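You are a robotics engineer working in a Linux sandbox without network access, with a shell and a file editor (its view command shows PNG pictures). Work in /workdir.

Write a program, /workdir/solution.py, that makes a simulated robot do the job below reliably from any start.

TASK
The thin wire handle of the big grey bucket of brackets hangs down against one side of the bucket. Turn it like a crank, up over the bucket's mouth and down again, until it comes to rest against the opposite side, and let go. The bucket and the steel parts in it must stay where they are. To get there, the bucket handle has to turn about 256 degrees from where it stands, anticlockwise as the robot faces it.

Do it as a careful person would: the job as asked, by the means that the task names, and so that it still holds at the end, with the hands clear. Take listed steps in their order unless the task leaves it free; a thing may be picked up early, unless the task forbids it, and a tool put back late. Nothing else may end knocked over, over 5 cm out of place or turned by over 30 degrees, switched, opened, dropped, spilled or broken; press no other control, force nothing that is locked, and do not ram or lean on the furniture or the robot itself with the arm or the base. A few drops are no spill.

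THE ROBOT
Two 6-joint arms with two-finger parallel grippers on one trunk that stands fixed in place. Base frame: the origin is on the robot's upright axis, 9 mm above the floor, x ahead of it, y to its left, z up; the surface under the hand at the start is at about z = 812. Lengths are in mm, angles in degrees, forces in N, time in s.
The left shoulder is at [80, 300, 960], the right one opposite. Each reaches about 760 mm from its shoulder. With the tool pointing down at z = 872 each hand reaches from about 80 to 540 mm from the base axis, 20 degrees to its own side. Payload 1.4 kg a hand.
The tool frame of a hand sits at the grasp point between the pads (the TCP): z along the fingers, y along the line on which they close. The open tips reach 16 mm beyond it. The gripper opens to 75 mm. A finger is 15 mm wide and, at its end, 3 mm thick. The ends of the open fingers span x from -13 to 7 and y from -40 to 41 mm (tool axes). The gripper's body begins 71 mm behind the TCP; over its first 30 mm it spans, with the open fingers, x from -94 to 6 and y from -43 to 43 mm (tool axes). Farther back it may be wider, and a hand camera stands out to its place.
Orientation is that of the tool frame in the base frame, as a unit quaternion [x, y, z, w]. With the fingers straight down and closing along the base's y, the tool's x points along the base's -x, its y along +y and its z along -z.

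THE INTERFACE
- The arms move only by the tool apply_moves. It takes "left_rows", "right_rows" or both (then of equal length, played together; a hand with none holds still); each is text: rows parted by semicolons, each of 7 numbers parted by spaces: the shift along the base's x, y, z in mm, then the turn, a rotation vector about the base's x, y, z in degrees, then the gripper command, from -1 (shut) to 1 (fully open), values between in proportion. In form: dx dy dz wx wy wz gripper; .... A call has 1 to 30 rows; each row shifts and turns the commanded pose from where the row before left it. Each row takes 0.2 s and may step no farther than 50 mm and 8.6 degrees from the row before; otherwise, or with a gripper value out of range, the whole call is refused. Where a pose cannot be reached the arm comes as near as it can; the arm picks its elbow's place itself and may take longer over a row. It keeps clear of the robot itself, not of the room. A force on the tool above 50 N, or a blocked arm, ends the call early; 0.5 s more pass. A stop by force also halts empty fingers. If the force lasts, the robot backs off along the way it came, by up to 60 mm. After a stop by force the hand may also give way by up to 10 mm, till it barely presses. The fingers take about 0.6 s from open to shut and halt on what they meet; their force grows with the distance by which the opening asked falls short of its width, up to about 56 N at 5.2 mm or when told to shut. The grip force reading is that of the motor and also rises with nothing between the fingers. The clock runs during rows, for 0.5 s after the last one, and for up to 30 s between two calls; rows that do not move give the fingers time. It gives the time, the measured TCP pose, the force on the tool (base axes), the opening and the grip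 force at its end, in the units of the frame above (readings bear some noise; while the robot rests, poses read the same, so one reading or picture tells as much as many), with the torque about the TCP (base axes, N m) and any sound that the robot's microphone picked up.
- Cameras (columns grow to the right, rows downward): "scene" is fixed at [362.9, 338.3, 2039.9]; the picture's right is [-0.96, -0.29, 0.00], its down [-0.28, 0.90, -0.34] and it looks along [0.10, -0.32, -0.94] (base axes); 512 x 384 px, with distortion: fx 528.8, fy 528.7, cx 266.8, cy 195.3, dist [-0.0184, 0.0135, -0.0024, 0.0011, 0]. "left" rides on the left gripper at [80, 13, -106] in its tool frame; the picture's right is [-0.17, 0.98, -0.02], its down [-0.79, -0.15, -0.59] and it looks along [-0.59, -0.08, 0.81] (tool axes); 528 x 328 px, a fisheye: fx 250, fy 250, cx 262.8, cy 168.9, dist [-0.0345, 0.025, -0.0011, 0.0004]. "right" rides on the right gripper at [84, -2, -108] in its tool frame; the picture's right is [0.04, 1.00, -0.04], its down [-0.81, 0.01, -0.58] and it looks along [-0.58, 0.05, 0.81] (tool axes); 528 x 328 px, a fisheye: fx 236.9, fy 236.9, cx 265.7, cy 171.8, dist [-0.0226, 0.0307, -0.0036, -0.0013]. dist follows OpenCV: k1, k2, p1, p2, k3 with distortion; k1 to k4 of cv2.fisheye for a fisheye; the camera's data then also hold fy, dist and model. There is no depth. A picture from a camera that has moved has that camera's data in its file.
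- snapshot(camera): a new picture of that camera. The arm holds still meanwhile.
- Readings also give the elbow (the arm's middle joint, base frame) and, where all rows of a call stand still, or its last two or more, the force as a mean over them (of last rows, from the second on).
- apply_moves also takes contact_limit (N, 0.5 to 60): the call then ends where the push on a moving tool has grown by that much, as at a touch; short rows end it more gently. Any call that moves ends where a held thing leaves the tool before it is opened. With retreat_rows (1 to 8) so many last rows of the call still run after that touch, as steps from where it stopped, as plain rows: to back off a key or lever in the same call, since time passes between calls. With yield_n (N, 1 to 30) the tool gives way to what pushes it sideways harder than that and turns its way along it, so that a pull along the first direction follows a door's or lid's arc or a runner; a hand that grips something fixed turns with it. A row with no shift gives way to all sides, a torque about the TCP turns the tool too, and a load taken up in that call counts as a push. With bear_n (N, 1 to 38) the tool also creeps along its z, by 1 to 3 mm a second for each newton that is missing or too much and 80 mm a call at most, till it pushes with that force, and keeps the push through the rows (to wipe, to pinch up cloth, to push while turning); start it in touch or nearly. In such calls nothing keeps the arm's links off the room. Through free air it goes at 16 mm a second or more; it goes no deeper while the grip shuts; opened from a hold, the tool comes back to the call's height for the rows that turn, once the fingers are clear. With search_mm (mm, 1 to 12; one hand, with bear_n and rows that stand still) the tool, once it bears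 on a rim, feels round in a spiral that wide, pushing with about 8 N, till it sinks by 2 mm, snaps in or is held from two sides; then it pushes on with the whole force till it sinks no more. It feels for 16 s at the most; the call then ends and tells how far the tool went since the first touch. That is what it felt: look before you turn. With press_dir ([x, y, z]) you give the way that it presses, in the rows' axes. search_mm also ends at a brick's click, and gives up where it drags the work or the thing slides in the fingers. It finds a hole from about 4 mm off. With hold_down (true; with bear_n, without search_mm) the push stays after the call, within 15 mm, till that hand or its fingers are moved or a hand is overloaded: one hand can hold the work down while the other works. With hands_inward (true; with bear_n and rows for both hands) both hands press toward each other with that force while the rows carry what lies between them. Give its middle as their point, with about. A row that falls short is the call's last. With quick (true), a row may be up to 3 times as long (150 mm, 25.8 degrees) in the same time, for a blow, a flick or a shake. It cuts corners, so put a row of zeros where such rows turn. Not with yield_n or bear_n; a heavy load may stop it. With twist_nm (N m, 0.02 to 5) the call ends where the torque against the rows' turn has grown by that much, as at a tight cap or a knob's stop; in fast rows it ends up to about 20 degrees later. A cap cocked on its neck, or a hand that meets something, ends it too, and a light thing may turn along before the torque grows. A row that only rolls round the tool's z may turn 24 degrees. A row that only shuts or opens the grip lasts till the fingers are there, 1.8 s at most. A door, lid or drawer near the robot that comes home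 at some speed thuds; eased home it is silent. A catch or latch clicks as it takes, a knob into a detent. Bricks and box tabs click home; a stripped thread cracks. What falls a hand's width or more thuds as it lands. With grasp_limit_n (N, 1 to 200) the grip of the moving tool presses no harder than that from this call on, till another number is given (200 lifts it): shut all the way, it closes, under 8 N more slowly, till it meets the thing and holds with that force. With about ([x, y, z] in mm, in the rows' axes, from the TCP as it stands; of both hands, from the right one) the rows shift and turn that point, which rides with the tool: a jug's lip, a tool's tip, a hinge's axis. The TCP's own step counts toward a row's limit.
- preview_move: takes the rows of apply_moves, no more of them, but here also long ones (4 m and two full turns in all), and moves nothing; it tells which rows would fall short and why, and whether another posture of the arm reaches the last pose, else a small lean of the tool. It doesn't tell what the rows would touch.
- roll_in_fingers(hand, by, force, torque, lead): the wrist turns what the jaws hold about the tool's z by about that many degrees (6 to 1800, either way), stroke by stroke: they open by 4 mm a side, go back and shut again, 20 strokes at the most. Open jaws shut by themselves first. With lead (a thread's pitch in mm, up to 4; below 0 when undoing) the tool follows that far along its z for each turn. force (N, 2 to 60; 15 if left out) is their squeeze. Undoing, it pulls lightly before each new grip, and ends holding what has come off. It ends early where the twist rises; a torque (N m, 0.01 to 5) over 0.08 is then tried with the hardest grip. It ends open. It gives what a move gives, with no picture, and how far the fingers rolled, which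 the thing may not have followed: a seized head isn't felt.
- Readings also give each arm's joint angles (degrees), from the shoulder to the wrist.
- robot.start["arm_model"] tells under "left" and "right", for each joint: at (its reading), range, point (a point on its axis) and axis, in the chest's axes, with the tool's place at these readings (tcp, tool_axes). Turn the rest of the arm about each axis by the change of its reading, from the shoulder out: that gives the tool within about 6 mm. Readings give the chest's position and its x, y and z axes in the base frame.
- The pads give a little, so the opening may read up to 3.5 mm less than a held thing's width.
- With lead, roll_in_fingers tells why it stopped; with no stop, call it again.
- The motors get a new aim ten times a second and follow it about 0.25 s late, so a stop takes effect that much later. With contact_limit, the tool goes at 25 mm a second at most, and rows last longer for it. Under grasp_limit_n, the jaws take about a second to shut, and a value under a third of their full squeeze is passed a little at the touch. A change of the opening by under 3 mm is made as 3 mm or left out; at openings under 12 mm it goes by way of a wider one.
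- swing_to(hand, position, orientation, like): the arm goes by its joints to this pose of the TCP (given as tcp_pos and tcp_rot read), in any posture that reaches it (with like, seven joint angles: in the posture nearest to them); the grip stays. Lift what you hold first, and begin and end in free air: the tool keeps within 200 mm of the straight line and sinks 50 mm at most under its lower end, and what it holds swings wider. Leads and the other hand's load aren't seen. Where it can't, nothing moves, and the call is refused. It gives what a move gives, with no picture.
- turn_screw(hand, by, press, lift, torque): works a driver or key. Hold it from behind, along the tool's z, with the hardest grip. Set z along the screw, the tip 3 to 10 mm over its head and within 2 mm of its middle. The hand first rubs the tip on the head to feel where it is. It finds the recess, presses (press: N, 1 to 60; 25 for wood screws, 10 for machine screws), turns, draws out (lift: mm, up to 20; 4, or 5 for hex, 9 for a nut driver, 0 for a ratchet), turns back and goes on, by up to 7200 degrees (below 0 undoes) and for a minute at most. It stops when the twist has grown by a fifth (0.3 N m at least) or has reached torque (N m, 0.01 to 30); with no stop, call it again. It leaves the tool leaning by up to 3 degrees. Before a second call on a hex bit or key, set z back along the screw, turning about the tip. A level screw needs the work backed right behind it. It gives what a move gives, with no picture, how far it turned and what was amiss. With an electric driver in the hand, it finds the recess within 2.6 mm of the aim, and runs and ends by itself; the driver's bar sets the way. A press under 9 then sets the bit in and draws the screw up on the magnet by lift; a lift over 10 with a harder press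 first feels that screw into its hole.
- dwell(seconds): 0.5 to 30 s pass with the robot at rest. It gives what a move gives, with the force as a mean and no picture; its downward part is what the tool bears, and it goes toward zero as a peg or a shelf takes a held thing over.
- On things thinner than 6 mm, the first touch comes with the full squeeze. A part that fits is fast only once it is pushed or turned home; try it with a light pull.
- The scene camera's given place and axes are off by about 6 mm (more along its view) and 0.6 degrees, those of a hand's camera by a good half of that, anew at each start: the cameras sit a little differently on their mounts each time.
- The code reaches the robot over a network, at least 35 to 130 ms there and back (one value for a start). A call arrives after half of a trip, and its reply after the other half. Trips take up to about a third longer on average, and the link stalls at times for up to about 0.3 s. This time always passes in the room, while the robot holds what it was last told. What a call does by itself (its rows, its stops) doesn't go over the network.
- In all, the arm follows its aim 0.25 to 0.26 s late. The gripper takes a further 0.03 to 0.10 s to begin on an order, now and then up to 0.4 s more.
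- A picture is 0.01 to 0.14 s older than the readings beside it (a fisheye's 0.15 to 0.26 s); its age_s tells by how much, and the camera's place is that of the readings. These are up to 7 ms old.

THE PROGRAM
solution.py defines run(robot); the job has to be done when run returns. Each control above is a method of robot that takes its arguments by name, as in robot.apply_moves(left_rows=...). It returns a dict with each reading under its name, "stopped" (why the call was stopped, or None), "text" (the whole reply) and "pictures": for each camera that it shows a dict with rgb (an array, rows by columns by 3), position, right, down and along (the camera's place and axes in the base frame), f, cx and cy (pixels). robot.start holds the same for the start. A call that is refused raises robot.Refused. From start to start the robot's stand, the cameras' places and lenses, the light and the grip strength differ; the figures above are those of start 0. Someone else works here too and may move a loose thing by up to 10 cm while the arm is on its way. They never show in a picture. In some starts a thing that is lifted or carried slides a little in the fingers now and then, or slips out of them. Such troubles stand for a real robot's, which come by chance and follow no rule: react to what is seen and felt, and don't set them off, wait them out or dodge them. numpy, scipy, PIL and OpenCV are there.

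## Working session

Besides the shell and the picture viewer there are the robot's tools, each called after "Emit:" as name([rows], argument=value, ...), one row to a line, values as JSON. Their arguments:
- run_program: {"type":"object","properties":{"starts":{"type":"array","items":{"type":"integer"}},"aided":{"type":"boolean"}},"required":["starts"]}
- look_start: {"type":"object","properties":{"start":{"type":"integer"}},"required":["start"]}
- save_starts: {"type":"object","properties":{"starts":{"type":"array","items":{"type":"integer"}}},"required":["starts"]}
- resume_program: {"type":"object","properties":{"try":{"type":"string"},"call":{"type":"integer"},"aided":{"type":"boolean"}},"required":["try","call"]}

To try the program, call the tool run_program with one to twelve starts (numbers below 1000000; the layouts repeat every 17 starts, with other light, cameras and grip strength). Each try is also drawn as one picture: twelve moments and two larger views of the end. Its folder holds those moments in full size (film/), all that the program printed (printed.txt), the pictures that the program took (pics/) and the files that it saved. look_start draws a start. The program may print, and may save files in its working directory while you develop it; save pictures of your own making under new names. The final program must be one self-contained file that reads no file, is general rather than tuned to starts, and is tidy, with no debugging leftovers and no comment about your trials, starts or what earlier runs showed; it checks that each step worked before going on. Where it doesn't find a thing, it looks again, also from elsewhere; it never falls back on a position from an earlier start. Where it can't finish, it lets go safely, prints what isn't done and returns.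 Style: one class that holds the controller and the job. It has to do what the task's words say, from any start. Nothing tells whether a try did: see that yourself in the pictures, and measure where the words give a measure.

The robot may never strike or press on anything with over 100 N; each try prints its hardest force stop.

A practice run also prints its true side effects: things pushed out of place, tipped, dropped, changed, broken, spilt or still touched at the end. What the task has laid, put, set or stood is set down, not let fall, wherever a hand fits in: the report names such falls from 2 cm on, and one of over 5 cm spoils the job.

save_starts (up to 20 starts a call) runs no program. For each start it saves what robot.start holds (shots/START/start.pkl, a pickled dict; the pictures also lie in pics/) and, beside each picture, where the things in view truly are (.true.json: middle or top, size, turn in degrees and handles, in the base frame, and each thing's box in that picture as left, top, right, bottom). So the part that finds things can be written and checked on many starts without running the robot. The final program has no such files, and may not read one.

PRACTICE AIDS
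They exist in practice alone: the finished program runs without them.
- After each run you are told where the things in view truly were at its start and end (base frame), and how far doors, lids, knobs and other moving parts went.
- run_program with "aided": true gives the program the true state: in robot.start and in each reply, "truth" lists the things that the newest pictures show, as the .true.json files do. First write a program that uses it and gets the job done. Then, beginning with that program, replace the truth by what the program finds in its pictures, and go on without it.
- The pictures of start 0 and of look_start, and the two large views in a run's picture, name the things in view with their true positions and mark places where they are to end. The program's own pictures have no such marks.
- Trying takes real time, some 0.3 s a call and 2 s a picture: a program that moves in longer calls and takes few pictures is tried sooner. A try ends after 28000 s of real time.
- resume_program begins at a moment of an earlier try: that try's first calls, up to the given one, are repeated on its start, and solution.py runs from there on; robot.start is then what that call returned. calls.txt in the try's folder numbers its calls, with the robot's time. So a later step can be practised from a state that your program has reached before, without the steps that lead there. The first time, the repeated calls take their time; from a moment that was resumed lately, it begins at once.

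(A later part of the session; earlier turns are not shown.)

View /workdir/before_after.png

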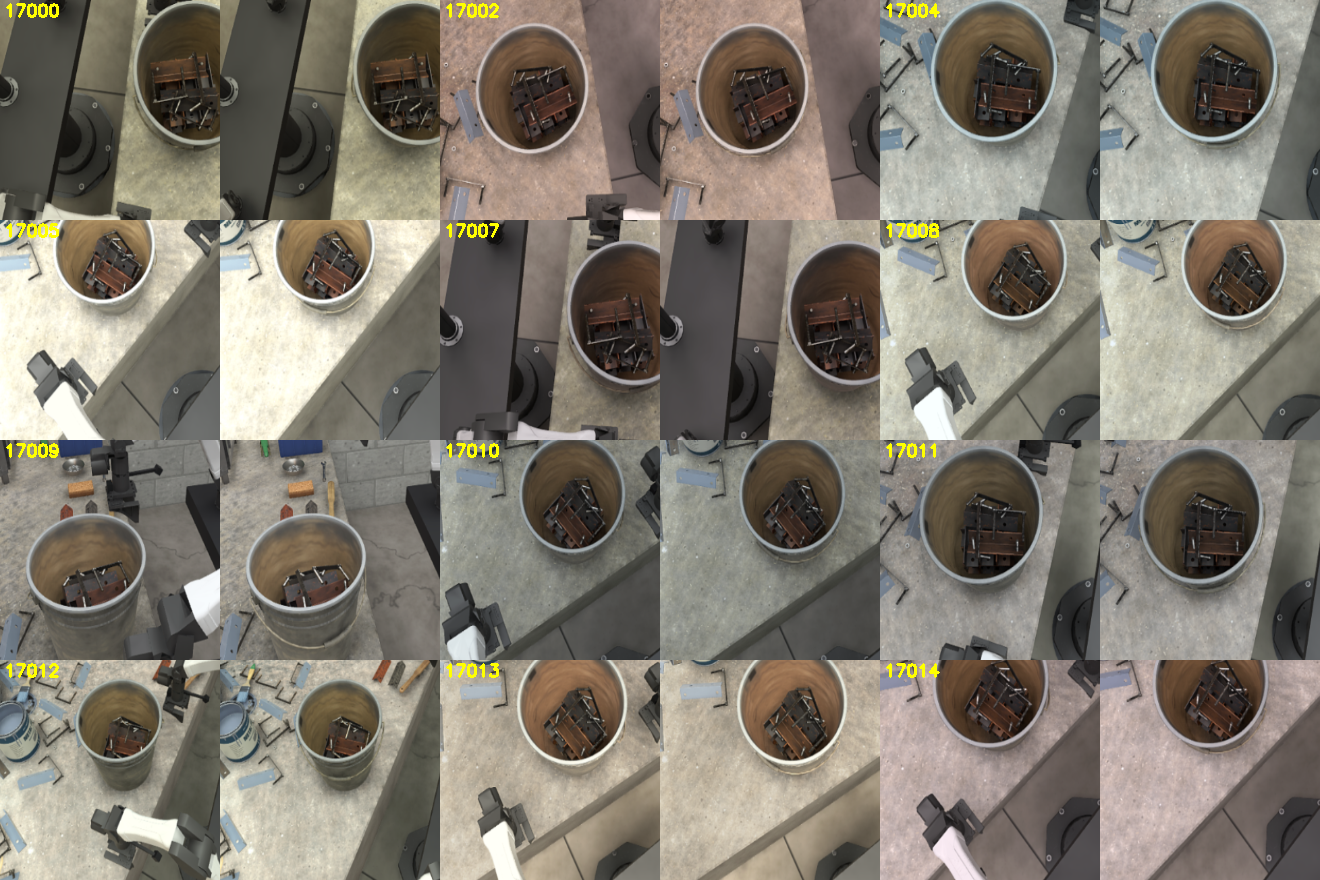

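```bash
cd /workdir && cmp solution.py runs/023_start17002/solution.py && echo "identical to the tested file" && cat runs/023_*/printed.txt | sort | uniq -c
```

```text
identical to the tested file
     12 The handle rests against the far side, 256 degrees round.
```

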